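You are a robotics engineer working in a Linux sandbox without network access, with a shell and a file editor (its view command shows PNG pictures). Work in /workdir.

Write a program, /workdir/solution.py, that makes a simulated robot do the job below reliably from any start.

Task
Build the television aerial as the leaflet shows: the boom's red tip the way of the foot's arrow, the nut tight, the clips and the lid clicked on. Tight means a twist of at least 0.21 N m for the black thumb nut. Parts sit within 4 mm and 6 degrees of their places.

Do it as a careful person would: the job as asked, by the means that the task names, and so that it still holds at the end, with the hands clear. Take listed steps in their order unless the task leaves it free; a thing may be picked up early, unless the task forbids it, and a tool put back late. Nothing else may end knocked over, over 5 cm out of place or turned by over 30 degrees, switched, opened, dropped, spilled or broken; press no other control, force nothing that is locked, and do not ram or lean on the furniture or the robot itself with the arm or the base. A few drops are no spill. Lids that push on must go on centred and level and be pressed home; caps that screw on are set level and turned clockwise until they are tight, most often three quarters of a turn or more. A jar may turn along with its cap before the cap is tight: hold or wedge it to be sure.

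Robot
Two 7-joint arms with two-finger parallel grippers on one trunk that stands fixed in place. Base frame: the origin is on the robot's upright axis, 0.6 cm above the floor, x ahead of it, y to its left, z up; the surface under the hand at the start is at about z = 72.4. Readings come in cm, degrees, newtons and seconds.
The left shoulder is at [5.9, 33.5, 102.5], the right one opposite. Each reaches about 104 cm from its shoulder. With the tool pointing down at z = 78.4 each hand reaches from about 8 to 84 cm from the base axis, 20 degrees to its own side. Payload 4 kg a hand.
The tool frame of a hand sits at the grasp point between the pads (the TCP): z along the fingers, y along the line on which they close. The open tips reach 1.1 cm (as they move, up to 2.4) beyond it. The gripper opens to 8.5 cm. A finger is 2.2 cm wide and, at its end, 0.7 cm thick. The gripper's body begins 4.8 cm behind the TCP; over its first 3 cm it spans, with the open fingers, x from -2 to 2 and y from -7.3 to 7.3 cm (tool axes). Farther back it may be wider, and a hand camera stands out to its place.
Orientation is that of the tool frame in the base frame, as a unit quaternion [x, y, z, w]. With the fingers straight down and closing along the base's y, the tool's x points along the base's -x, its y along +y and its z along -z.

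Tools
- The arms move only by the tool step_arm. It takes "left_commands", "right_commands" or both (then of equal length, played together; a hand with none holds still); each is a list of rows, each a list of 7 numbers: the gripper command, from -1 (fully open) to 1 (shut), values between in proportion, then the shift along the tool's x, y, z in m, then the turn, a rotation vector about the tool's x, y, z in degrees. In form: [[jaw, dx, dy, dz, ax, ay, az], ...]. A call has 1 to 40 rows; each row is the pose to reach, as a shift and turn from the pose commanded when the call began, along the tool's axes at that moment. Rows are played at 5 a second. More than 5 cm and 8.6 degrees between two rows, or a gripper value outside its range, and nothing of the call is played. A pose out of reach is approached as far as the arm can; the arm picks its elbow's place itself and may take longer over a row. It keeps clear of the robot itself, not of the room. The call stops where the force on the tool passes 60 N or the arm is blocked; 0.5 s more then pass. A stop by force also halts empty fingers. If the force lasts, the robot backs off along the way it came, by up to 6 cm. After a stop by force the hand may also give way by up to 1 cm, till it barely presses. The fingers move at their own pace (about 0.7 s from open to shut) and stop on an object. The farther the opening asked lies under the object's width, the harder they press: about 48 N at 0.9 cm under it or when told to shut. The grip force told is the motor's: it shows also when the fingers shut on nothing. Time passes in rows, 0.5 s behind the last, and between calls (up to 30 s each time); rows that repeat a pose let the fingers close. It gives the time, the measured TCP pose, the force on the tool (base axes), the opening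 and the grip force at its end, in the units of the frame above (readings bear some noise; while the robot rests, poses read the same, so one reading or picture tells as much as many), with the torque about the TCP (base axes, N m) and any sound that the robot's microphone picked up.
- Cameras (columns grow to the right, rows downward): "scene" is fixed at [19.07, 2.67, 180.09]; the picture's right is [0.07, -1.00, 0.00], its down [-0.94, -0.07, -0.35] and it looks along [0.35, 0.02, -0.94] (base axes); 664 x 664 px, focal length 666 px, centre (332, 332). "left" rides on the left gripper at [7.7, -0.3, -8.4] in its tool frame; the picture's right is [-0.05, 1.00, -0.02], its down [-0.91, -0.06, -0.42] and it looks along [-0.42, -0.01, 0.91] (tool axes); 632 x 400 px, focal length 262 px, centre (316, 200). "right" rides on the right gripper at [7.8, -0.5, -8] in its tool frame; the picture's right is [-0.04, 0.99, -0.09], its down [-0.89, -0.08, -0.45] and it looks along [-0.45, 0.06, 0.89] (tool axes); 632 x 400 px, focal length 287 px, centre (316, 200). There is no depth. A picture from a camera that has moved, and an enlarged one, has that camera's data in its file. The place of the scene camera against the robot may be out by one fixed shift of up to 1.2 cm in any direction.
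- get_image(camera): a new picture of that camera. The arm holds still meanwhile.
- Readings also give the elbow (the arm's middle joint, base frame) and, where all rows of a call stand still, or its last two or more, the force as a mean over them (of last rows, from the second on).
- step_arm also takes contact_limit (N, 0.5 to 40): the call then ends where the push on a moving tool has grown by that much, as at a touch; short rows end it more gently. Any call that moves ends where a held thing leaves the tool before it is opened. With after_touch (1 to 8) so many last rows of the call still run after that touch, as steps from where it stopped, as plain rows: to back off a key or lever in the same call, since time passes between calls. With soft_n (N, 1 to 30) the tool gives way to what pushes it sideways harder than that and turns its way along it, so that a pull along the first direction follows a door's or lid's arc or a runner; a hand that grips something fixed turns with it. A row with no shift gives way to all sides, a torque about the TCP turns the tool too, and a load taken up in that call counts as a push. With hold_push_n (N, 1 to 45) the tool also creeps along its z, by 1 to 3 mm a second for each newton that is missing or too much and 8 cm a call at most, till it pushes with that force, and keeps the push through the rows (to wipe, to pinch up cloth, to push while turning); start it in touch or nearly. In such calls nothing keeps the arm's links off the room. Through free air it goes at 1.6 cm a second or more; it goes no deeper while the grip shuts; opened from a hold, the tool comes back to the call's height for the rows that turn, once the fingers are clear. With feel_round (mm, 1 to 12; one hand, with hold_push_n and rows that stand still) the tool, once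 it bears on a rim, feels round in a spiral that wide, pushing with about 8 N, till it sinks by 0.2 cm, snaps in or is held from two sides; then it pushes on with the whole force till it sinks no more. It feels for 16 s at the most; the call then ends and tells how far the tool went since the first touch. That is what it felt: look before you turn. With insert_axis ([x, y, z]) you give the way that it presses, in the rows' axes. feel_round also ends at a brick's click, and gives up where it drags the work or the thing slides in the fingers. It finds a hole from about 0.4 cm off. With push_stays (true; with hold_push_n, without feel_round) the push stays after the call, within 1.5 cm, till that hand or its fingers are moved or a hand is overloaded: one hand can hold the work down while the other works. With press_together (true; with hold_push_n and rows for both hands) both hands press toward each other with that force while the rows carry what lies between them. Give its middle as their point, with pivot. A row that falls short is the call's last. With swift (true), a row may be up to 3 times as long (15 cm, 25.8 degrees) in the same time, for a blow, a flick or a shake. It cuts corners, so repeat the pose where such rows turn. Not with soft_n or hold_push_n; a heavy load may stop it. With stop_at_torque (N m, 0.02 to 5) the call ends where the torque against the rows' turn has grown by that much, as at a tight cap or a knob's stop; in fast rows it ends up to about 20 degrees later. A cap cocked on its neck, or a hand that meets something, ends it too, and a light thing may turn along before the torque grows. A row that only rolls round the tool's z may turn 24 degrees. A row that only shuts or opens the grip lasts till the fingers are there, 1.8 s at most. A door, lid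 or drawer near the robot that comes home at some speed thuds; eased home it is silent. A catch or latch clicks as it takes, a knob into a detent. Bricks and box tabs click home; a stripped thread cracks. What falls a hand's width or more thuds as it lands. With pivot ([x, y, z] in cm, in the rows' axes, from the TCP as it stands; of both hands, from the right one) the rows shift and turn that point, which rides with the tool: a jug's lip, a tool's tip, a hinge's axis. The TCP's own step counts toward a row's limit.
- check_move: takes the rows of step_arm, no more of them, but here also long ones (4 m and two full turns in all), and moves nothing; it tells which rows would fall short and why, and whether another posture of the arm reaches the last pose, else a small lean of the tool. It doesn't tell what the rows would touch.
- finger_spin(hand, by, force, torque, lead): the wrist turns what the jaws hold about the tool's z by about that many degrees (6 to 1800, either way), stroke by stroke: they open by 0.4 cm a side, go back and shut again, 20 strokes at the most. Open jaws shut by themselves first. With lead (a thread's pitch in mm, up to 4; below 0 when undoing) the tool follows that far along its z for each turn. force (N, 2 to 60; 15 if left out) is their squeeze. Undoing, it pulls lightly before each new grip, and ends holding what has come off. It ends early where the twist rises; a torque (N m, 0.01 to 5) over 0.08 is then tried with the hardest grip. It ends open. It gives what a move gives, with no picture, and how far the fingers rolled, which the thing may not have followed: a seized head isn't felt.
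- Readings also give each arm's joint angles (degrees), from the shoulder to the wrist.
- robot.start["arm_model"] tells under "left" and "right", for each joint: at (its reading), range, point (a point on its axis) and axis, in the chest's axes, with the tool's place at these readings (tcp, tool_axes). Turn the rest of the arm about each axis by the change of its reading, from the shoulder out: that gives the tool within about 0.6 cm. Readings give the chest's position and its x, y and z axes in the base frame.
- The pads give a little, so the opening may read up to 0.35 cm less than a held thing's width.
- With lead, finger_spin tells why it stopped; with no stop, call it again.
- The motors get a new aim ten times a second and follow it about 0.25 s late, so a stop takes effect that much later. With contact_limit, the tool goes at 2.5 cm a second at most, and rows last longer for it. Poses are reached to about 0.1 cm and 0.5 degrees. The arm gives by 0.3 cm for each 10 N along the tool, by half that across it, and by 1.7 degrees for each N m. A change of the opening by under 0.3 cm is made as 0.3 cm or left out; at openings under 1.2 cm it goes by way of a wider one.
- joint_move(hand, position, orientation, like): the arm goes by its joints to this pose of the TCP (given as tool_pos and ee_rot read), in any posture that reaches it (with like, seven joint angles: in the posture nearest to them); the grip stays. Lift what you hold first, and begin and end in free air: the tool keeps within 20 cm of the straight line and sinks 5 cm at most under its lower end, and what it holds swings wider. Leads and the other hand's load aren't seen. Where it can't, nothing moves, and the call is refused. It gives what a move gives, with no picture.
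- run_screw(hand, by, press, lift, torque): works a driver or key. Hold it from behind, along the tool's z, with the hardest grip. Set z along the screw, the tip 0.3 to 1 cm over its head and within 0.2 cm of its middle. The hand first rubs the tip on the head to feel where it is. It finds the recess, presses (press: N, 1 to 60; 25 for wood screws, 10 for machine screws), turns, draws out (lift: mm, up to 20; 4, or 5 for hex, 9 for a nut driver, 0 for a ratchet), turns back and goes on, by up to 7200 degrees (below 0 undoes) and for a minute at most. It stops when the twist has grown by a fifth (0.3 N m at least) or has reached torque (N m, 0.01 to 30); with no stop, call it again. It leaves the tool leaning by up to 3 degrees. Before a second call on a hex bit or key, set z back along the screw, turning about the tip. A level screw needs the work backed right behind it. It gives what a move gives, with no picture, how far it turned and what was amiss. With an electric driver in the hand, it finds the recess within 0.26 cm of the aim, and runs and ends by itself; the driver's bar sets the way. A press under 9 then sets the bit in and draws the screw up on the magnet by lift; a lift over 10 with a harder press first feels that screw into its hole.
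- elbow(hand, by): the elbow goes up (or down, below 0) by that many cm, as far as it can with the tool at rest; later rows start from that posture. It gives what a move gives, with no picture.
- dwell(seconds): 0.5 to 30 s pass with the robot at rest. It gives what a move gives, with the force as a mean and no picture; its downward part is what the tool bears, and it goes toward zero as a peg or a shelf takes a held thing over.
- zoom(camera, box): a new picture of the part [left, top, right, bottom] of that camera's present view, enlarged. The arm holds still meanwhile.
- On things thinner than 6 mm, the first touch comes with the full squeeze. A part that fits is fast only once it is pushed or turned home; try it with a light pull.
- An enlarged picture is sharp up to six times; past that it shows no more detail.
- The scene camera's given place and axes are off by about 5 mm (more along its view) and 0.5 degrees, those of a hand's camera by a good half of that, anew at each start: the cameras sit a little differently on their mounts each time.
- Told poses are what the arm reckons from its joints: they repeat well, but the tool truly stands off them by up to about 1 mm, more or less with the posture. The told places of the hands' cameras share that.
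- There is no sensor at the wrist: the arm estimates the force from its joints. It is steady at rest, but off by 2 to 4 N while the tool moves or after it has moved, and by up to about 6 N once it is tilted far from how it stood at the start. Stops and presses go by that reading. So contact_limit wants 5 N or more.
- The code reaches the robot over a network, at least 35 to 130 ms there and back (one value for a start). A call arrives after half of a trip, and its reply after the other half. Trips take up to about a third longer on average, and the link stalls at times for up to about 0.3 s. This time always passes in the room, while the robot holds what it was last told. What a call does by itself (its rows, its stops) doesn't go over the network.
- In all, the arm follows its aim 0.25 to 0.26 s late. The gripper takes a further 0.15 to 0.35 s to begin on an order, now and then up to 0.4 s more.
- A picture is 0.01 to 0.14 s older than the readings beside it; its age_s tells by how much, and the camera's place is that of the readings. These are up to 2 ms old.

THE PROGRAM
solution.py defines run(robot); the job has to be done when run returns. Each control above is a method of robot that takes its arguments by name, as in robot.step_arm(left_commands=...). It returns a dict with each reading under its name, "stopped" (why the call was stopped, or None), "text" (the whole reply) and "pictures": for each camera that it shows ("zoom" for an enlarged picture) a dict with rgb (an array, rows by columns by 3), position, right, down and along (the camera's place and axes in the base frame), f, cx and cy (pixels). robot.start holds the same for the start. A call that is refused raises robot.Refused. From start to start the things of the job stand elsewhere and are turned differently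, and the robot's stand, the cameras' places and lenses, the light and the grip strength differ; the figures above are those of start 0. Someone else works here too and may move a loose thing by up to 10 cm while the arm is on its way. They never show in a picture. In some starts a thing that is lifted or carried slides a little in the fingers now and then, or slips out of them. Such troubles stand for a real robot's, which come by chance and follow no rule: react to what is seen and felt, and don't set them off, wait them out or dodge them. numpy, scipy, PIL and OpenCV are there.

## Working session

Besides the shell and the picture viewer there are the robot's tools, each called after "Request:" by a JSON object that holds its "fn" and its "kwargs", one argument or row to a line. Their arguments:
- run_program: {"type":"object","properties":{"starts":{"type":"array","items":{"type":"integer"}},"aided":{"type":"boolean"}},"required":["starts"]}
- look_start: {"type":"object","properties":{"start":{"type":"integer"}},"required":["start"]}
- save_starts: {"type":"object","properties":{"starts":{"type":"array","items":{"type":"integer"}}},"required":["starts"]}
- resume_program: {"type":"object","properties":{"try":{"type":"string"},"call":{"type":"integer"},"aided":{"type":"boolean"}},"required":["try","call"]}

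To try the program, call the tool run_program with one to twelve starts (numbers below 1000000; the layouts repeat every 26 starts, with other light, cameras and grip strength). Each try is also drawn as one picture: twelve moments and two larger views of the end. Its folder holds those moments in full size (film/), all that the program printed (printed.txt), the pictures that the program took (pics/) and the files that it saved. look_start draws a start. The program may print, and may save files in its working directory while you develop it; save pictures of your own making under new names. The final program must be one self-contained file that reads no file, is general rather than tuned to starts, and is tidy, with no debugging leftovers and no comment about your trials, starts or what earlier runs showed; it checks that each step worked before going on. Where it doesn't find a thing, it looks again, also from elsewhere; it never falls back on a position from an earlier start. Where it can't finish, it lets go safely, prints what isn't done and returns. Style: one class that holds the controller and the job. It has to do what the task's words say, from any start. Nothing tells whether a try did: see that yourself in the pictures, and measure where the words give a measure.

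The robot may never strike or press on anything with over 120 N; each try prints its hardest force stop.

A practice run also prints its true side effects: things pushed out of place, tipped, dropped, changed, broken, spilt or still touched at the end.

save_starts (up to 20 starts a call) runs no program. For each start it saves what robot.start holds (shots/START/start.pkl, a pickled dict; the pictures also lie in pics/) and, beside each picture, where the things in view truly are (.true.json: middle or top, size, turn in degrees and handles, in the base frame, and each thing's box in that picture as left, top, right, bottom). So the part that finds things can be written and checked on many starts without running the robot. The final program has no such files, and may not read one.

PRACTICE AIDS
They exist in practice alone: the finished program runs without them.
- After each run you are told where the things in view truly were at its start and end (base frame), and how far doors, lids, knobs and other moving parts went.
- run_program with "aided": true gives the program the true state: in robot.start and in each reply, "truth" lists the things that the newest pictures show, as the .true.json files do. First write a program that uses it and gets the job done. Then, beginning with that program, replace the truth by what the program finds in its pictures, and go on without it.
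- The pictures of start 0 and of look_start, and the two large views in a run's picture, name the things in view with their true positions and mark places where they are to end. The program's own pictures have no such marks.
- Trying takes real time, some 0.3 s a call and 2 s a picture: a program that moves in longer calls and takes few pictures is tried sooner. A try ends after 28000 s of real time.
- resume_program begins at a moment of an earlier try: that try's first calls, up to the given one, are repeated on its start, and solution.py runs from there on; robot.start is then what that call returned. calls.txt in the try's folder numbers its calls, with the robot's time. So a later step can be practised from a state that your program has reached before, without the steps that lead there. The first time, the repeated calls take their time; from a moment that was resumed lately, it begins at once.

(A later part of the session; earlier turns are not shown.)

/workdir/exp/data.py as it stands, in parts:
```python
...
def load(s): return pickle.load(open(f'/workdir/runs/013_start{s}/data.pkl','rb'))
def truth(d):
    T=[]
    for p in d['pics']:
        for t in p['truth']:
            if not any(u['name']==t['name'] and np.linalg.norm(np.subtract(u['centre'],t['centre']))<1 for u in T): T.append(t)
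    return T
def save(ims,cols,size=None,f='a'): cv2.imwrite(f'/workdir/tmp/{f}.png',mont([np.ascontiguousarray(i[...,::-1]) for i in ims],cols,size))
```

```bash
cd /workdir && cat src/10_geom.py src/15_parts.py src/20_vision.py
```

```text
"""Builds the television aerial of the leaflet with two arms.

The parts are found by fitting solid models to the edges in the hand cameras' pictures.
Lengths are in cm, angles in degrees, forces in N; a pose is a 4 x 4 matrix in the base frame.
"""
import itertools
from functools import lru_cache
from types import SimpleNamespace

import cv2
import numpy as np
from scipy import ndimage
from scipy.spatial.transform import Rotation

# ---------------------------------------------------------------- poses

UP = np.array([0.0, 0.0, 1.0])


def unit(v):
    return v / np.maximum(np.linalg.norm(v, axis=-1, keepdims=True), 1e-9)


def wrap(angle):
    return (angle + 180.0) % 360.0 - 180.0


def shift(x=0.0, y=0.0, z=0.0):
    pose = np.eye(4)
    pose[:3, 3] = x, y, z
    return pose


def turn(x=0.0, y=0.0, z=0.0):
    """The pose of a rotation vector."""
    pose = np.eye(4)
    pose[:3, :3] = cv2.Rodrigues(np.radians([x, y, z]))[0]
    return pose


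def turn_of(pose):
    return np.degrees(Rotation.from_matrix(pose[:3, :3]).as_rotvec())


def placed(pose, point):
    """The same orientation at another point."""
    return shift(*(point - pose[:3, 3])) @ pose


def carry(pose, points):
    return np.asarray(points, float) @ pose[:3, :3].T + pose[:3, 3]


def heading(v):
    return np.degrees(np.arctan2(v[1], v[0]))


def tilt(pose):
    return np.degrees(np.arccos(np.clip(pose[2, 2], -1, 1)))


def apart(a, b):
    return np.linalg.norm(a[:3, 3] - b[:3, 3])


def tool_pose(point, yaw, lean=(0.0, 0.0)):
    """A downward tool: its x has the heading yaw, then the fingers lean toward +x and +y."""
    return shift(*point) @ turn(lean[1], -lean[0]) @ turn(z=yaw) @ turn(x=180)


def yaw_and_lean(pose):
    lean = unit(pose[:2, 2]) * (180.0 - tilt(pose))
    return heading((turn(-lean[1], lean[0]) @ pose)[:3, 0]), lean


inv = np.linalg.inv

# ---------------------------------------------------------------- solid models


def box(x, y, z):
    """A block; each extent is (from, to) or a half width."""
    span = np.array([(-e, e) if np.isscalar(e) else sorted(e) for e in (x, y, z)], float)
    return shift(*span.mean(1)), np.diff(span)[:, 0] / 2, False


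def tube(a, b, radius):
    a, b = np.array(a, float), np.array(b, float)
    axis = unit(b - a)
    pose = shift(*(a + b) / 2) @ turn(z=heading(axis)) @ turn(y=np.degrees(np.arccos(axis[2])))
    return pose, np.array([radius, radius, np.linalg.norm(b - a) / 2]), True


def ring(x, y, z, radius):
    corners = max(10, int(radius * 26))
    angles = np.linspace(0, 2 * np.pi, corners + 1)
    radius = radius / np.cos(np.pi / corners)
    return [(x + radius * np.cos(a), y + radius * np.sin(a), z) for a in angles]


def in_solids(model, points):
    return (np.reshape(points, (1, -1, 3)) - model.frames[:, None, :3, 3]) @ model.frames[:, :3, :3]


def distance(model, points):
    """Signed distance from the model's surface to each point."""
    local = in_solids(model, points)
    out = np.abs(local) - model.halves[:, None]
    tubes = model.tubes
    out[tubes, :, 0] = np.hypot(local[tubes, :, 0], local[tubes, :, 1]) - model.halves[tubes, :1]
    out[tubes, :, 1] = -1e3
    return (np.linalg.norm(np.maximum(out, 0), axis=2) + np.minimum(out.max(2), 0)).min(0)


def hidden(model, points, eye, grow=-0.02):
    """Which points the model hides from the eye."""
    size = model.halves[:, None] + grow
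    start = in_solids(model, points) / size
    ray = in_solids(model, eye) / size - start + 1e-9
    low, high = (-1 - start) / ray, (1 - start) / ray
    near = np.maximum(np.minimum(low, high).max(2), 0)
    far = np.minimum(np.maximum(low, high).min(2), 1)
    start, ray = start[..., :2], ray[..., :2]
    closest = np.clip(-(start * ray).sum(2) / (ray * ray).sum(2), near, far)
    within = np.linalg.norm(start + closest[..., None] * ray, axis=2) < 1
    return ((near < far) & (within | ~model.tubes[:, None])).any(0)


def make_model(solids, lines=(), scale=1.0, pitch=0.3):
    """Solids, with points along their edges, their outlines and the lines drawn on them."""
    frames, halves, tubes = (np.array(column) for column in zip(*solids))
    model = SimpleNamespace(frames=frames, halves=halves, tubes=tubes)
    rows = []

    def sample(a, b, radius=0.0):
        length = np.linalg.norm(b - a)
        count = max(1, round(length / (pitch * max(1.0, length / 3) ** 0.6)))
        points = a + np.outer((np.arange(count) + 0.5) / count, b - a)
        return np.c_[points, np.tile([*unit(b - a), radius], (count, 1))]

    lines = [np.array(line, float) for line in lines]
    for pose, half, is_tube in solids:
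        if is_tube:
            ends = carry(pose, [-half[2] * UP, half[2] * UP])
            rows += [sample(*ends, half[0]), sample(*ends, -half[0])]
            for z in (-half[2], half[2]):
                rim = ring(0, 0, z, half[0])
                if distance(model, carry(pose, np.multiply(rim, [0.7, 0.7, 1.03]))).min() > 0:
                    lines.append(carry(pose, rim))
            continue
        for axis, u, v in itertools.product(range(3), (-1, 1), (-1, 1)):
            edge = sample(*carry(pose, half * np.roll([[-1, u, v], [1, u, v]], axis, 1)))
            probes = np.roll([[0, -u, v], [0, u, v], [0, u, -v]], axis, 1) @ pose[:3, :3].T
            filled = sum(distance(model, edge[:, :3] + 0.01 * p) < 0 for p in probes)
            rows.append(edge[filled % 2 == 0])
    rows += [sample(a, b) for line in lines for a, b in zip(line, line[1:])]
    rows = np.vstack(rows)
    model.points, model.tangents, model.radii = rows[:, :3] * scale, rows[:, 3:6], rows[:, 6] * scale
    frames[:, :3, 3] *= scale
    halves *= scale
    return model


def gap(model, pose, other, other_pose):
    """Least distance between two placed models; below zero where they overlap."""
    across = inv(pose) @ other_pose
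    return min((distance(model, carry(across, other.points)) - np.abs(other.radii)).min(),
               (distance(other, carry(inv(across), model.points)) - np.abs(model.radii)).min())


# ---------------------------------------------------------------- the kit, at its nominal size
# Each part's frame has its origin on the underside, x along the boom and z up.

ROD_LENGTH = {"reflector": 24.0, "blue": 14.0, "yellow": 12.5, "orange": 11.0}
D = dict(cx=.8, cy=1.21, ch=3.02, cl=1.1, ci=.82, cs=1.62, rz=2.32, rr=.4,
         bw=.775, bh=1.55, capw=.81, cap0=19.4, cap1=20.6, tail=-20., ribx=.22, riby=.62, ribh=.1, hole=.39,
         fx=8.5, fy=5.5, fh=1.2, pr=1.2, sx=1.7, sy=1.22, s0=5.0, s1=5.6, s2=6.6, si=.95, stud=8.1, ax0=3.9, ax1=6.5, ay=1.0,
         nr=1.4, n0=.4, n1=1.8, nh=.32, nc=.9, dx=2., dy=2.3, d0=1.6, d1=3.3, dw=.2, df=1.8, lx=1.25, lz=2.3, lr=.3, ll=10.5,
         kx=2.3, ky=2.6, kh=1.35, ux=1.6, uy=1.9, uh=.16, vx=.6, vy=.7, vh=1.56, ox=1.1, oy=1.4, orr=.28, wy=.3,
         r0=-18.6, r1=-12.9, r2=-7.7, r3=-3.5, r4=4.4, r5=8.8, r6=13.2, r7=17.6,
         px=1.1, pt=.75, pl=3.75, tip=2.44, po=0., pk=.14, pc=.49, pL=5.71)


@lru_cache(maxsize=None)
def part_model(kind, scale):
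    d = SimpleNamespace(**D)
    legs = [box(d.cx, (side * d.ci, side * d.cy), (0, d.cl)) for side in (-1, 1)]
    lines = []
    if kind in ROD_LENGTH:
        solids = legs + [box(d.cx, d.cy, (d.cl, d.ch))]
        solids += [tube((0, side * d.cy, d.rz), (0, side * ROD_LENGTH[kind] / 2, d.rz), d.rr) for side in (-1, 1)]
    elif kind == "foot":
        solids = [box(d.fx, d.fy, (0, d.fh)), tube((0, 0, d.fh), (0, 0, d.s0), d.pr), box(d.sx, d.sy, (d.s0, d.s1)),
                  tube((0, 0, d.s1), (0, 0, d.stud), 0.3)]
        solids += [box(d.sx, (side * d.si, side * d.sy), (d.s1, d.s2)) for side in (-1, 1)]
        lines = [[(d.ax0, d.ay, d.fh), (d.ax1, 0, d.fh), (d.ax0, -d.ay, d.fh), (d.ax0, d.ay, d.fh)]]
    elif kind == "boom":
        solids = [box((d.tail, d.cap0), d.bw, (0, d.bh)), box((d.cap0, d.cap1), d.capw, (d.bh / 2 - d.capw, d.bh / 2 + d.capw))]
        solids += [box((x - d.ribx, x + d.ribx), d.riby, (d.bh, d.bh + d.ribh)) for x in [D[f"r{i}"] for i in range(8)]]
        lines = [ring(0, 0, z, d.hole) for z in (0, d.bh)]
    elif kind == "nut":
        solids = [tube((0, 0, d.n0), (0, 0, d.n1), d.nr), tube((0, 0, 0), (0, 0, d.n0), d.nc)]
        lines = [ring(0, 0, d.n1, d.nh)]
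    elif kind == "dipole":
        solids = legs + [box(d.cx, d.cy, (d.cl, d.d0)), box(d.dx, d.dy, (d.d0, d.df))]
        for side in (-1, 1):
            solids += [box((side * (d.dx - d.dw), side * d.dx), d.dy, (d.df, d.d1)),
                       box(d.dx - d.dw, (side * (d.dy - d.dw), side * d.dy), (d.df, d.d1))]
            bend = [(d.lx * np.cos(a), d.ll - d.lr - d.lx + d.lx * np.sin(a)) for a in np.linspace(0, np.pi, 7)]
            wire = [(x, side * y, d.lz) for x, y in [(d.lx, d.dy), *bend, (-d.lx, d.dy)]]
            solids += [tube(a, b, d.lr) for a, b in zip(wire, wire[1:])]
    elif kind == "lid":
        solids = [box(d.kx, d.ky, (0, d.kh))]
    else:
        solids = [box(d.ux, d.uy, (0, d.uh)), box(d.vx, d.vy, (d.uh, d.vh))]
        lines = [ring(x, y, d.uh, d.orr) for x in (-d.ox, d.ox) for y in (-d.oy, d.oy)]
    return make_model(solids, lines, scale)


def tip_reach(opening):
    """How far the fingertips stand out beyond the TCP."""
    return D["tip"] - D["pL"] + np.sqrt(D["pL"] ** 2 - (opening / 2 - D["pc"]) ** 2)


@lru_cache(maxsize=None)
def pad_model(opening):
    """The straight edges of the finger pads."""
    d = SimpleNamespace(**D)
    tip, solids, lines = tip_reach(opening), [], []
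    for side in (-1, 1):
        inner = side * (opening / 2 + d.po)
        solids.append(box(d.px, (inner, inner + side * d.pt), (tip - d.pl, tip)))
        lines.append([(d.px, inner + side * d.pk, tip - d.pl), (d.px, inner + side * d.pk, tip)])
        lines.append([(d.px - .13, inner, tip - .09), (d.px - .13, inner + side * d.pt, tip - .09)])
    model = make_model(solids, lines, pitch=0.1)
    x, z = np.abs(model.points[:, 0]), model.points[:, 2]
    keep = (x < d.px - .45) | (z < tip - .45) | (np.abs(z - tip + .09) < 1e-6)
    model.points, model.tangents, model.radii = model.points[keep], model.tangents[keep], model.radii[keep]
    model.frames[:, 2, 3] -= .2
    model.halves[:, 2] -= .2
    return model


@lru_cache(maxsize=None)
def hand_model(opening, with_camera=True):
    half, tip = opening / 2, tip_reach(opening)
    solids = [box(1.95, 6.3 + half / 4, (-9.5, -4.8)), box(3.8, 4.3, (-32, -7.5))]
    for side in (-1, 1):
        solids += [box(1.1, (side * half, side * (half + 0.75)), (tip - 3.75, tip)),
                   box(0.75, (side * half, side * (half + 1.4)), (tip - 3.75, tip - 0.45)),
                   box(1.95, (side * half, side * (half + 3.3)), (-4.8, tip - 3.75))]
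    if with_camera:
        solids += [box((3.8, 11.5), 2.5, (-19, -7.5)), box((-7, -3.8), 2.5, (-15, -9))]
    return make_model(solids, pitch=0.5)


# ---------------------------------------------------------------- fitting models to pictures

PROFILE_STEP = 0.02


def make_view(picture, camera, screens):
    """A picture with its camera's pose and the placed models that may stand in the way."""
    tone = np.log(picture["rgb"].astype(np.float32) + 25.0)
    return SimpleNamespace(tone=cv2.GaussianBlur(tone, (0, 0), 0.8), camera=camera, eye=camera[:3, 3],
                           f=picture["f"], centre=np.array([picture["cx"], picture["cy"]]) - 0.5,
                           screens=screens, plan=None)


def project(view, points):
    local = (points - view.eye) @ view.camera[:3, :3]
    return view.centre + view.f * local[..., :2] / np.maximum(local[..., 2:], 0.1)


def in_sight(view, points):
    pixels = project(view, points)
    seen = ((pixels > 3) & (pixels < np.array(view.tone.shape[1::-1]) - 4)).all(1)
    for model, pose in view.screens:
        back = inv(pose)
        seen[seen] = ~hidden(model, carry(back, points[seen]), carry(back, view.eye), 0.0)
    return seen


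def tone_at(view, points):
    return cv2.remap(view.tone, project(view, points).astype(np.float32), None, cv2.INTER_LINEAR,
                     borderMode=cv2.BORDER_REPLICATE)


def outline(model, pose, view):
    """The model's edge points that the view shows, with their tangents and normals."""
    eye = carry(inv(pose), view.eye)
    across = np.cross(model.tangents, unit(eye - model.points))
    normals = unit(across)
    points = model.points + normals * model.radii[:, None]
    seen = (np.linalg.norm(across, axis=1) > 0.3) & ~hidden(model, points, eye)
    points = carry(pose, points)
    seen[seen] = in_sight(view, points[seen])
    return points[seen], model.tangents[seen] @ pose[:3, :3].T, normals[seen] @ pose[:3, :3].T


def edge_profiles(view, points, tangents, normals, reach):
    """For each point, how much like a sharp edge (0 to 1) the picture is along its normal."""
    pixel = np.linalg.norm(points - view.eye, axis=1).mean() / view.f
    steps = round(reach / PROFILE_STEP)
    line = points[:, None] + normals[:, None] * (np.arange(-steps, steps + 1) * PROFILE_STEP)[:, None]
    tone = np.mean([tone_at(view, line + t * tangents[:, None]) for t in (-0.1, -0.03, 0.03, 0.1)], 0)
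    width = max(pixel / PROFILE_STEP, 1.2)
    slope = np.linalg.norm(ndimage.gaussian_filter1d(tone, 0.7 * width, axis=1, order=1), axis=2) * width
    around = ndimage.gaussian_filter1d(slope, 2.5 * width, axis=1)
    return np.maximum(slope - around, 0) / (0.5 * slope + 0.008)


def fit(pairs, pose, slack, swing, pivot=(0, 0, 0), ray=(0, 0, 0), stretch=0.0):
    """Moves a model onto the edges of the pictures.

    pairs are (model, view); slack (cm) and swing (degrees, about the pivot) tell by base axis how
    far the pose may be off, ray is a further doubt along one line and stretch the doubt in size.
    Gives the pose, the change of size and a score: the share of the edges that were found.
    """
    chance = np.random.default_rng(0)
    doubt = np.diag(np.r_[np.ones(3) * slack, np.radians(np.ones(3) * swing), stretch + 1e-5] ** 2)
    doubt[:3, :3] += np.outer(ray, ray)
    stiffness, moved = inv(doubt), np.zeros(7)
    for reach, blurs in ((1.2, (0.14, 0.1, 0.07)), (0.6, (0.07, 0.05)), (0.4, ()), (0.4, ())):
        centre, sized = carry(pose, pivot), pose @ np.diag([*np.ones(3) + moved[6], 1])
        profiles, effects = [], []
        for model, view in pairs:
            points, tangents, normals = outline(model, sized, view)
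            if len(points) > 5:
                profiles.append(edge_profiles(view, points, tangents, normals, reach))
                effects.append(np.c_[normals, np.cross(points - centre, normals),
                                     ((points - pose[:3, 3]) * normals).sum(1)])
        if not profiles:
            return SimpleNamespace(pose=pose, growth=1.0, score=0.0, count=0)
        profiles, effects = np.vstack(profiles), np.vstack(effects)
        offsets = np.linspace(-reach, reach, profiles.shape[1])
        step, spread = np.zeros(7), doubt * (1.0 if reach > 1 else 0.15)
        for blur in blurs:
            soft = ndimage.gaussian_filter1d(ndimage.maximum_filter1d(
                profiles, 1 + 2 * round(blur / PROFILE_STEP / 2), axis=1), blur / PROFILE_STEP / 2, axis=1)
            soft[:, [0, -1]] = 0
            for _ in range(2):
                tries = np.vstack([step, chance.multivariate_normal(step, spread, 500)])
                cells = np.clip((tries @ effects.T + reach) / PROFILE_STEP + 0.5, 0, len(offsets) - 1)
                merit = soft[np.arange(len(soft)), cells.astype(int)].mean(1)
                merit -= 0.002 * ((tries + moved) @ stiffness * (tries + moved)).sum(1)
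                best = tries[np.argsort(-merit)[:30]]
                step = best[0]
                spread = 0.6 * (best - step).T @ (best - step) / len(best) + 0.03 * spread
        for window in (0.06, 0.05, 0.04, 0.04, 0.04, 0.04):
            miss = offsets - (effects @ step)[:, None]
            pull = profiles ** 2 * np.exp(-0.5 * (miss / window) ** 2)
            weights = pull.max(1) / 0.08 ** 2
            wanted = (pull * miss).sum(1) / (pull.sum(1) + 1e-9)
            step = step + np.linalg.solve(effects.T * weights @ effects + stiffness,
                                          effects.T @ (weights * wanted) - stiffness @ (moved + step))
        moved += step
        pose = shift(*(centre + step[:3])) @ turn(*np.degrees(step[3:6])) @ shift(*-centre) @ pose
    score = np.minimum(np.sqrt(pull.max(1)) / 0.6, 1).sum() / (len(pull) + 15)
    return SimpleNamespace(pose=pose, growth=1 + moved[6], score=score, count=len(pull))
```

```bash
cd /workdir && cat exp/base.py exp/data.py exp/lib.py exp/t1.py exp/kin.py; cat solution.py | tail -60
```

```text
import numpy as np, cv2, time, pickle, os
from scipy.spatial.transform import Rotation as Rot
np.set_printoptions(precision=2,suppress=True,linewidth=160)
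def down(yaw):
    c,s=np.cos(np.radians(yaw)),np.sin(np.radians(yaw))
    return np.array([[c,s,0],[s,-c,0],[0,0,-1.]])
def rv(v): return Rot.from_rotvec(np.radians(np.array(v,float))).as_matrix()
def wrap(a): return (a+180)%360-180
def split(R):
    c=np.cross([0,0,-1.],R[:,2]); n=np.linalg.norm(c)
    t=c/max(n,1e-9)*np.degrees(np.arctan2(n,-R[2,2])); x=rv(-t)@R[:,0]
    return t,np.degrees(np.arctan2(x[1],x[0]))
class B:
    def __init__(s,robot):
        s.r=robot; s.last=dict(robot.start); s.truth={}
        s.jaw={h:(1 if s.last[h+'_grasp_force']>5 else s.j(s.last[h+'_width'])) for h in ('left','right')}
        s.upd(robot.start)
    def j(s,w): return float(np.clip(1-2*w/8.5,-1,1))
    def upd(s,r):
        s.last.update(r)
        t=r.get('truth')
        if t:
            s.tl=t['things'] if isinstance(t,dict) else t
            for x in s.tl: s.truth[x['name']]=x
        return r
    def pose(s,h): return np.array(s.last[h+'_tool_pos'],float),Rot.from_quat(s.last[h+'_ee_rot']).as_matrix()
    def show(s,h,tag=''):
        l=s.last
        extra=[x for x in l['text'].split('\n') if not x.startswith(('left_','right_','chest','time','left joints','right joints','stopped'))]
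        p,R=s.pose(h)
        print(tag,h,'t',l['time'],p,'yaw %.1f'%np.degrees(np.arctan2(R[1,0],R[0,0])),'F',l[h+'_contact_force'],'T',l[h+'_torque'],'w',l[h+'_width'],'g',l[h+'_grasp_force'],(l['stopped'] or '')[:90],extra)
    def az(s,h,p): return np.degrees(np.arctan2(p[1]-(33 if h=='left' else -33),p[0]-6))
    def move(s,h,p=None,R=None,w=None,step=4.5,hold=0,tag=None,turn=7.5,**kw):
        p0,R0=s.pose(h)
        p=p0 if p is None else np.array(p,float); R=R0 if R is None else R
        if w is not None: s.jaw[h]=s.j(w)
        t0,y0=split(R0); t1,y1=split(R)
        ref=s.az(h,p0)+s.last[h+'_joint angles'][6]*(-1 if h=='left' else 1)
        y0=ref+wrap(y0-ref); y1=y0+wrap(y1-y0) if abs(wrap(y1-y0))<3 else s.az(h,p)+wrap(y1-s.az(h,p))
        n=int(max(1,np.ceil(np.linalg.norm(p-p0)/step),np.ceil((abs(y1-y0)+np.linalg.norm(t1-t0))/turn)))
        rows=[]
        for k in range(1,n+1+hold):
            u=min(1,k/n)
            rows.append([s.jaw[h],*(R0.T@(p-p0)*u/100),*np.degrees(Rot.from_matrix(R0.T@rv(t0+(t1-t0)*u)@down(y0+(y1-y0)*u)).as_rotvec()).round(5)])
        r=s.upd(s.r.step_arm(**{h+'_commands':[[float(x) for x in q] for q in rows]},**kw))
        p1,R1=s.pose(h)
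        e=np.linalg.norm(p1-p); ea=np.degrees(Rot.from_matrix(R1.T@R).magnitude())
        if tag is not None or r['stopped'] or e>0.3: s.show(h,f'{tag} err {p1-p} {ea:.2f}')
        return r
    def rel(s,h,d,**kw): return s.move(h,s.pose(h)[0]+np.array(d,float),**kw)
    def pic(s,c): return s.upd(s.r.get_image(camera=c))
    def zoom(s,c,box): return s.upd(s.r.zoom(camera=c,box=[int(b) for b in box]))
    def zat(s,h,P,size,cam=None):
        c=cam or s.pic(h)['pictures'][h]
        d=np.array(P)-c['position']; z=d@c['along']
        u=c['cx']+c['f']*(d@c['right'])/z; v=c['cy']+c['f']*(d@c['down'])/z
        H,W=c['rgb'].shape[:2]
        hh=min(H/2,max(H/12,c['f']*size/z/2)); hw=hh*W/H
        u=np.clip(u,hw,W-hw); v=np.clip(v,hh,H-hh)
        return s.zoom(h,[u-hw,v-hh,u+hw,v+hh])
    def T(s,n,near=None):
        c=[t for t in s.tl if n in t['name']]
        if near is not None: c.sort(key=lambda t:np.linalg.norm(np.array(t['centre'][:2])-near[:2]))
        t=c[0] if c else [v for k,v in s.truth.items() if n in k][0]
        print('   true',{k:v for k,v in t.items() if k not in('box','size')}, '' if c else 'OLD')
        return np.array(t['centre']),t['yaw']
    def J(s,h): print('   ',h,s.last[h+'_joint angles'],s.last[h+'_elbow'])
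    def home(s,h):
        like=[0,10,0,115,0,55,0] if h=='left' else [15,10,20,115,-5,55,0]
        s.upd(s.r.joint_move(hand=h,position=[33,36 if h=='left' else -33,103],orientation=[1,0,0,0],like=like))
    def big(s,h):
        t=[[s.zoom(h,[316*i,200*j,316*i+316,200*j+200])['pictures']['zoom'] for i in (0,1)] for j in (0,1)]
        c=dict(t[0][0]); c['rgb']=np.vstack([np.hstack([x['rgb'] for x in r]) for r in t]); return s.keep(h,c)
    def keep(s,h,c,tag=''):
        c=dict(c); c.update(hand=h,pose=s.pose(h),width=s.last[h+'_width'],tag=tag,truth=s.tl,state={k:v for k,v in s.last.items() if k.startswith(('left_','right_'))})
        s.__dict__.setdefault('kept',[]).append(c); return c
import pickle,numpy as np,cv2,json,sys
sys.path.insert(0,'/workdir')
from mont import mont
S=[0,1,2,3,4,6,8,9,11,12,26,34]
def load(s): return pickle.load(open(f'/workdir/runs/013_start{s}/data.pkl','rb'))
def truth(d):
    T=[]
    for p in d['pics']:
        for t in p['truth']:
            if not any(u['name']==t['name'] and np.linalg.norm(np.subtract(u['centre'],t['centre']))<1 for u in T): T.append(t)
    return T
def save(ims,cols,size=None,f='a'): cv2.imwrite(f'/workdir/tmp/{f}.png',mont([np.ascontiguousarray(i[...,::-1]) for i in ims],cols,size))
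import glob,time
from data import *
for f in sorted(glob.glob('/workdir/src/*.py')): exec(compile(open(f).read(),f,'exec'))
np.set_printoptions(precision=2,suppress=True,linewidth=170)
def cam_of(p):
    T=np.eye(4); T[:3,:3]=Rotation.from_matrix(np.c_[p['right'],p['down'],p['along']]).as_matrix(); T[:3,3]=p['position']; return T
def tool_of(p):
    T=np.eye(4); T[:3,3],T[:3,:3]=p['pose']; return T
def view_of(p,C=np.eye(4),screen=True):
    v=make_view(p,cam_of(p)@C,[(hand_model(round(p['width'],1),False),tool_of(p))] if screen else []); v.rgb=p['rgb']; return v
def draw(v,items,k=1,crop=None):
    im=cv2.resize(v.rgb if hasattr(v,'rgb') else np.clip(np.exp(v.tone)-25,0,255).astype('u1'),None,fx=k,fy=k,interpolation=cv2.INTER_CUBIC); A=[]
    for m,T in items:
        P=outline(m,T,v)[0]
        for u in (project(v,P)+.5)*k-.5: cv2.circle(im,(int(u[0]*16),int(u[1]*16)),16,(255,0,255),-1,cv2.LINE_AA,4); A.append(u)
    if crop and A:
        c=(np.min(A,0)+np.max(A,0))/2; x=int(np.clip(c[0]-crop[0]/2,0,max(0,im.shape[1]-crop[0]))); y=int(np.clip(c[1]-crop[1]/2,0,max(0,im.shape[0]-crop[1]))); im=im[y:y+crop[1],x:x+crop[0]]
    return im
def calib(d,h):
    ps=[p for p in d['pics'] if p['tag']=='fingers' and p['hand']==h]
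    pairs=[(pad_model(p['width']),view_of(p,screen=False)) for p in ps]
    T=tool_of(ps[1]); r=fit(pairs,T,.3,.3,pivot=carry(inv(T),pairs[0][1].eye))
    cam=pairs[1][1].camera
    return inv(cam)@T@inv(r.pose)@cam,r,pairs
from lib import *
A=[]
for s in S:
    d=load(s)
    for h in ('left','right'):
        t=time.time(); C,r,pairs=calib(d,h); A.append(np.r_[C[:3,3],turn_of(C)])
        print(s,h,A[-1],'%.2f %d %.1fs'%(r.score,r.count,time.time()-t))
    if s==4: save([draw(v,[(m,r.pose)],2,(900,650)) for m,v in pairs[1:]],2)
print(np.mean(A,0),np.std(A,0))
import numpy as np,pickle
from scipy.spatial.transform import Rotation as Rot
from scipy.optimize import least_squares
np.set_printoptions(precision=2,suppress=True,linewidth=160)
d=pickle.load(open('shots/11/start.pkl','rb')); log=pickle.load(open('runs/006_start11/log.pkl','rb'))
def fk(m,q):
    R=np.eye(3); t=np.array(d['chest position'],float); P=[];A=[]
    for p,a,dq in zip(m['point'],m['axis'],np.radians(np.array(q)-m['at'])):
        p=np.array(p);a=np.array(a)
        P.append(R@p+t);A.append(R@a)
        Ri=Rot.from_rotvec(a*dq).as_matrix()
        t=t+R@(p-Ri@p); R=R@Ri
    tcp=R@m['tcp']+t; P=np.array(P);A=np.array(A)
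    J=np.vstack([np.cross(A,tcp-P).T/100,A.T])
    return tcp,R@np.array(m['tool_axes']).T,P,J
for h in ('left','right'):
    m=d['arm_model'][h]; Q=[];N=[];E=[]
    for l in log:
        q=np.array(l[h+'_joint angles'])
        if Q and abs(q-Q[-1]).max()<2: continue
        p,R,P,J=fk(m,q); n=np.linalg.svd(J)[2][-1]; n*=np.sign(n[2]); Q.append(q);N.append(n);E.append(np.linalg.norm(p-l[h+'_tool_pos']))
    Q=np.array(Q);N=np.array(N); print(h,'fk err',max(E))
    mid=np.mean(m['range'],1); half=np.diff(m['range'])[:,0]/2
    print(((Q-mid)*N).sum(1)); print(((Q-mid)/half**2*175**2*N).sum(1)); print(((Q-m['at'])*N).sum(1))
    q0=np.linalg.lstsq(N,(Q*N).sum(1),rcond=1e-2)[0]; print(q0,((Q-q0)*N).sum(1))
    print('dq.n',((Q[1:]-Q[:-1])*(N[1:]+N[:-1])/2).sum(1))
        y0=ref+wrap(y0-ref); y1=y0+wrap(y1-y0) if abs(wrap(y1-y0))<3 else s.az(h,p)+wrap(y1-s.az(h,p))
        n=int(max(1,np.ceil(np.linalg.norm(p-p0)/step),np.ceil((abs(y1-y0)+np.linalg.norm(t1-t0))/turn)))
        rows=[]
        for k in range(1,n+1+hold):
            u=min(1,k/n)
            rows.append([s.jaw[h],*(R0.T@(p-p0)*u/100),*np.degrees(Rot.from_matrix(R0.T@rv(t0+(t1-t0)*u)@down(y0+(y1-y0)*u)).as_rotvec()).round(5)])
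        r=s.upd(s.r.step_arm(**{h+'_commands':[[float(x) for x in q] for q in rows]},**kw))
        p1,R1=s.pose(h)
        e=np.linalg.norm(p1-p); ea=np.degrees(Rot.from_matrix(R1.T@R).magnitude())
        if tag is not None or r['stopped'] or e>0.3: s.show(h,f'{tag} err {p1-p} {ea:.2f}')
        return r
    def rel(s,h,d,**kw): return s.move(h,s.pose(h)[0]+np.array(d,float),**kw)
    def pic(s,c): return s.upd(s.r.get_image(camera=c))
    def zoom(s,c,box): return s.upd(s.r.zoom(camera=c,box=[int(b) for b in box]))
    def zat(s,h,P,size,cam=None):
        c=cam or s.pic(h)['pictures'][h]
        d=np.array(P)-c['position']; z=d@c['along']
        u=c['cx']+c['f']*(d@c['right'])/z; v=c['cy']+c['f']*(d@c['down'])/z
        H,W=c['rgb'].shape[:2]
        hh=min(H/2,max(H/12,c['f']*size/z/2)); hw=hh*W/H
        u=np.clip(u,hw,W-hw); v=np.clip(v,hh,H-hh)
        return s.zoom(h,[u-hw,v-hh,u+hw,v+hh])
    def T(s,n,near=None):
        c=[t for t in s.tl if n in t['name']]
        if near is not None: c.sort(key=lambda t:np.linalg.norm(np.array(t['centre'][:2])-near[:2]))
        t=c[0] if c else [v for k,v in s.truth.items() if n in k][0]
        print('   true',{k:v for k,v in t.items() if k not in('box','size')}, '' if c else 'OLD')
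        return np.array(t['centre']),t['yaw']
    def J(s,h): print('   ',h,s.last[h+'_joint angles'],s.last[h+'_elbow'])
    def home(s,h):
        like=[0,10,0,115,0,55,0] if h=='left' else [15,10,20,115,-5,55,0]
        s.upd(s.r.joint_move(hand=h,position=[33,36 if h=='left' else -33,103],orientation=[1,0,0,0],like=like))
    def big(s,h):
        t=[[s.zoom(h,[316*i,200*j,316*i+316,200*j+200])['pictures']['zoom'] for i in (0,1)] for j in (0,1)]
        c=dict(t[0][0]); c['rgb']=np.vstack([np.hstack([x['rgb'] for x in r]) for r in t]); return s.keep(h,c)
    def keep(s,h,c,tag=''):
        c=dict(c); c.update(hand=h,pose=s.pose(h),width=s.last[h+'_width'],tag=tag,truth=s.tl,state={k:v for k,v in s.last.items() if k.startswith(('left_','right_'))})
        s.__dict__.setdefault('kept',[]).append(c); return c
def run(robot):
    b=B(robot); t0=time.time()
    b.home('left'); b.home('right'); b.J('left'); b.J('right')
    lean=rv([0,-13,0])
    for h,P in (('right',[(36,-15),(60,-30),(60,-8)]),('left',[(36,20),(60,36),(60,14)])):
        for x,y in P:
            b.move(h,[x,y,104],lean@down(0)); b.big(h)['tag']='survey'
        f=np.array(b.truth['aerial foot']['centre'])
        if h=='left':
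          for n in ('dipole loop','balun','lid'):
            c=np.array([v for k,v in b.truth.items() if n in k][0]['centre'])
            if c[1]<0 or c[0]>72: continue
            for yaw,l in ((0,[0,-10,0]),(-110,[15,-10,0])):
                b.move(h,c+[-1,-1,9],rv(l)@down(yaw),w=6); b.keep(h,b.zat(h,c,7.5)['pictures']['zoom'],n)
        sg=1 if h=='left' else -1
        b.move(h,[50,10*sg,100],down(0)); b.move(h,[40,10*sg,86],down(-90*sg))
        for w in (8.5,5,2):
            b.move(h,w=w); c=b.big(h); c['tag']='fingers'
        b.move(h,[36,20*sg,100],down(0),w=8.5); b.J(h)
        b.home(h)
    pickle.dump(dict(pics=b.kept,start={k:v for k,v in robot.start.items()}),open('data.pkl','wb'))
    print(time.time()-t0)
```

View /workdir/start0/pics/000_scene.png

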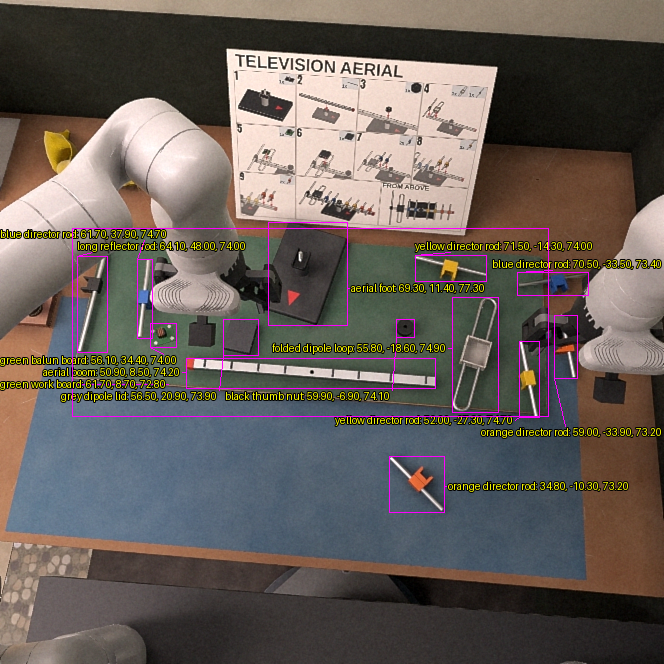

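```bash
cd /workdir/exp && cat > v1.py <<'E'
from lib import *
d=load(0)
ps=[p for p in d['pics'] if p['tag']=='survey']
save([p['rgb'] for p in ps],2,(900,570))
for t in truth(d): print({k:v for k,v in t.items() if k!='box'})
E
python v1.py; cat ../mont.py
```

```text
import sys, cv2, numpy as np
def mont(ims, cols, size=None):
    if size: ims=[cv2.resize(i,(size,int(size*i.shape[0]/i.shape[1])),interpolation=cv2.INTER_AREA if size<i.shape[1] else cv2.INTER_CUBIC) for i in ims]
    h=max(i.shape[0] for i in ims); w=max(i.shape[1] for i in ims)
    rows=(len(ims)+cols-1)//cols
    o=np.zeros((rows*h,cols*w,3),np.uint8)
    for k,i in enumerate(ims):
        o[k//cols*h:k//cols*h+i.shape[0],k%cols*w:k%cols*w+i.shape[1]]=i
    return o
if __name__=='__main__':
    out,cols,size=sys.argv[1],int(sys.argv[2]),int(sys.argv[3])
    cv2.imwrite(out,mont([cv2.imread(f) for f in sys.argv[4:]],cols,size))Traceback (most recent call last):
  File "/workdir/exp/v1.py", line 4, in <module>
    save([p['rgb'] for p in ps],2,(900,570))
    ~~~~^^^^^^^^^^^^^^^^^^^^^^^^^^^^^^^^^^^^
  File "/workdir/exp/data.py", line 12, in save
    def save(ims,cols,size=None,f='a'): cv2.imwrite(f'/workdir/tmp/{f}.png',mont([np.ascontiguousarray(i[...,::-1]) for i in ims],cols,size))
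                                                                            ~~~~^^^^^^^^^^^^^^^^^^^^^^^^^^^^^^^^^^^^^^^^^^^^^^^^^^^^^^^^^^^^
  File "/workdir/mont.py", line 3, in mont
    if size: ims=[cv2.resize(i,(size,int(size*i.shape[0]/i.shape[1])),interpolation=cv2.INTER_AREA if size<i.shape[1] else cv2.INTER_CUBIC) for i in ims]
                                         ~~~~~~~~~~~~~~~^~~~~~~~~~~
TypeError: unsupported operand type(s) for /: 'tuple' and 'int'
```

View /workdir/tmp/a.png

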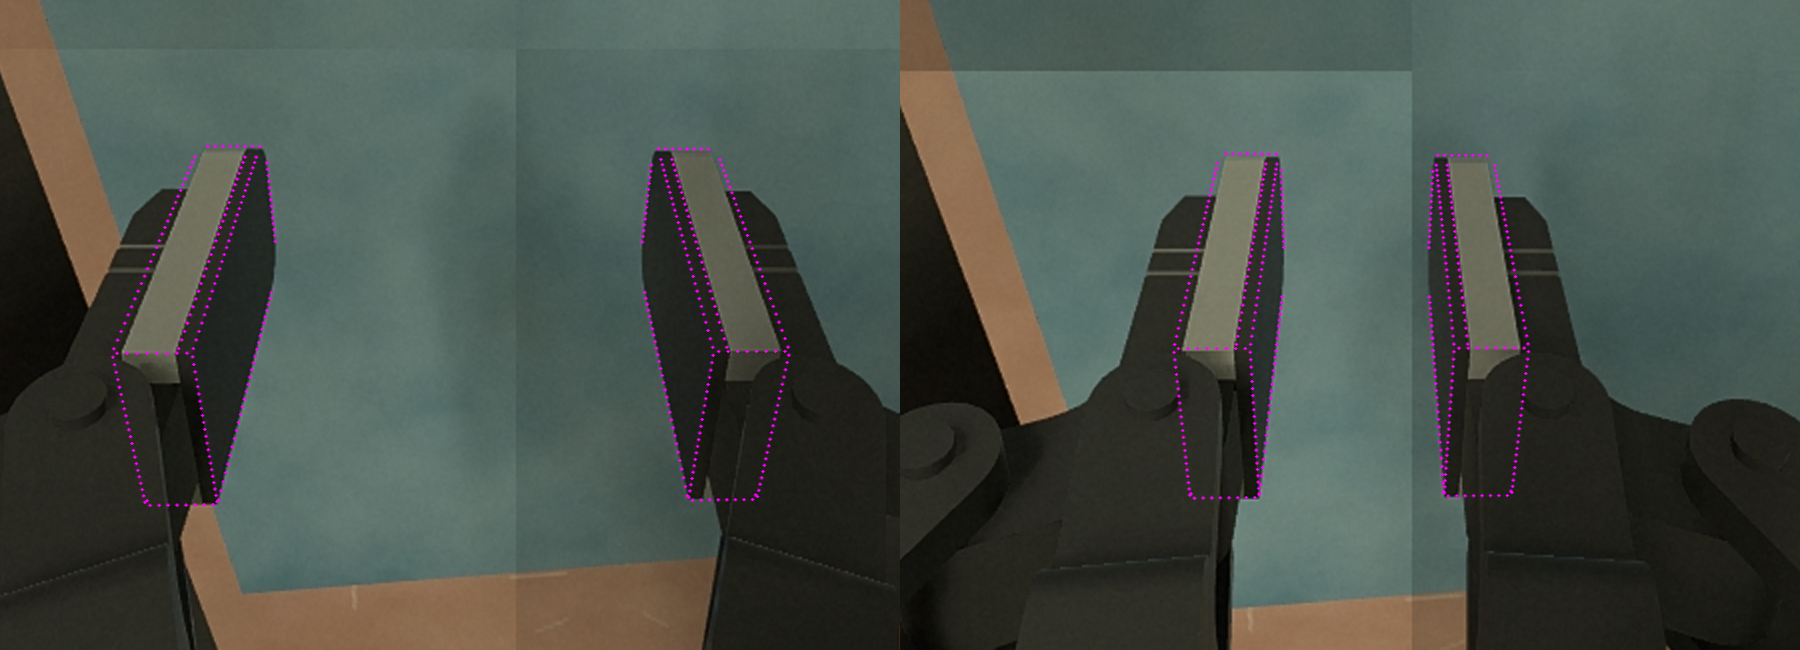

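```bash
cd /workdir/exp && sed -i 's/(900,570)/900/' v1.py && python v1.py
```

```text
{'name': 'aerial foot', 'centre': [69.3, 11.4, 77.3], 'size': [17.3, 11.2, 8.2], 'yaw': 166.0, 'tilt': 0, 'foot_top_z': [73.2, 81.4]}
{'name': 'aerial boom', 'centre': [50.9, 8.5, 74.2], 'size': [41.3, 1.7, 2.0], 'yaw': 90.0, 'tilt': 0, 'foot_top_z': [73.2, 75.1]}
{'name': 'green balun board', 'centre': [56.1, 34.4, 74.0], 'size': [3.3, 3.9, 1.6], 'yaw': -158.0, 'tilt': 0, 'foot_top_z': [73.2, 74.8]}
{'name': 'black thumb nut', 'centre': [59.9, -6.9, 74.1], 'size': [2.8, 2.8, 1.8], 'yaw': 111.0, 'tilt': 0, 'foot_top_z': [73.2, 75.0]}
{'name': 'long reflector rod', 'centre': [64.1, 48.0, 74.0], 'size': [1.6, 24.4, 3.1], 'yaw': -89.0, 'tilt': 90, 'foot_top_z': [73.2, 74.8]}
{'name': 'folded dipole loop', 'centre': [55.8, -18.6, 74.9], 'size': [4.1, 21.3, 3.4], 'yaw': -104.0, 'tilt': 0, 'foot_top_z': [73.2, 76.6]}
{'name': 'grey dipole lid', 'centre': [56.5, 20.9, 73.9], 'size': [4.7, 5.3, 1.4], 'yaw': -98.0, 'tilt': 0, 'foot_top_z': [73.2, 74.6]}
{'name': 'blue director rod', 'centre': [61.7, 37.9, 74.7], 'size': [1.6, 14.2, 3.1], 'yaw': -87.0, 'tilt': 0, 'foot_top_z': [73.2, 76.2]}
{'name': 'blue director rod', 'centre': [70.5, -33.5, 73.4], 'size': [1.6, 14.2, 3.1], 'yaw': -100.0, 'tilt': 88, 'foot_top_z': [71.9, 74.9]}
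{'name': 'yellow director rod', 'centre': [71.5, -14.3, 74.0], 'size': [1.6, 12.7, 3.1], 'yaw': -11.0, 'tilt': 90, 'foot_top_z': [73.2, 74.8]}
{'name': 'yellow director rod', 'centre': [52.0, -27.3, 74.7], 'size': [1.6, 12.7, 3.1], 'yaw': -80.0, 'tilt': 0, 'foot_top_z': [73.2, 76.2]}
{'name': 'orange director rod', 'centre': [34.8, -10.3, 73.2], 'size': [1.6, 11.2, 3.1], 'yaw': 138.0, 'tilt': 90, 'foot_top_z': [72.4, 74.0]}
{'name': 'orange director rod', 'centre': [59.0, -33.9, 73.2], 'size': [1.6, 11.2, 3.1], 'yaw': -82.0, 'tilt': 90, 'foot_top_z': [72.4, 74.0]}
{'name': 'red valve', 'centre': [58.8, 56.9, 76.4], 'size': [3.0, 3.0, 6.9], 'yaw': -110.0, 'tilt': 0, 'foot_top_z': [73.0, 79.9]}
{'name': 'green work board', 'centre': [61.7, 8.7, 72.8], 'size': [79.5, 29.1, 0.8], 'yaw': -90.0, 'tilt': 0, 'foot_top_z': [72.4, 73.2]}
{'name': 'aerial leaflet', 'centre': [89.1, 3.6, 85.6], 'size': [41.8, 19.2, 26.4], 'yaw': -91.0, 'tilt': 0, 'foot_top_z': [72.4, 98.8]}
{'name': 'tall glass valve', 'centre': [64.8, 56.9, 78.1], 'size': [3.0, 3.0, 10.2], 'yaw': -120.0, 'tilt': 0, 'foot_top_z': [73.0, 83.2]}
{'name': 'black metal valve', 'centre': [58.9, 62.7, 76.2], 'size': [3.0, 3.0, 6.5], 'yaw': -50.0, 'tilt': 0, 'foot_top_z': [73.0, 79.5]}
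{'name': 'yellow cloth', 'centre': [87.9, 51.6, 74.6], 'corners': [[85.2, 42.1, 75.3], [86.6, 40.3, 74.1], [97.1, 59.9, 72.5], [88.1, 60.6, 74.1]], 'top_z': 78.9, 'own_corners': [[84.7, 43.5, 72.5], [86.8, 51.2, 72.5], [97.1, 59.9, 72.5], [82.7, 51.6, 72.5]], 'lies_open': 0.18}
```

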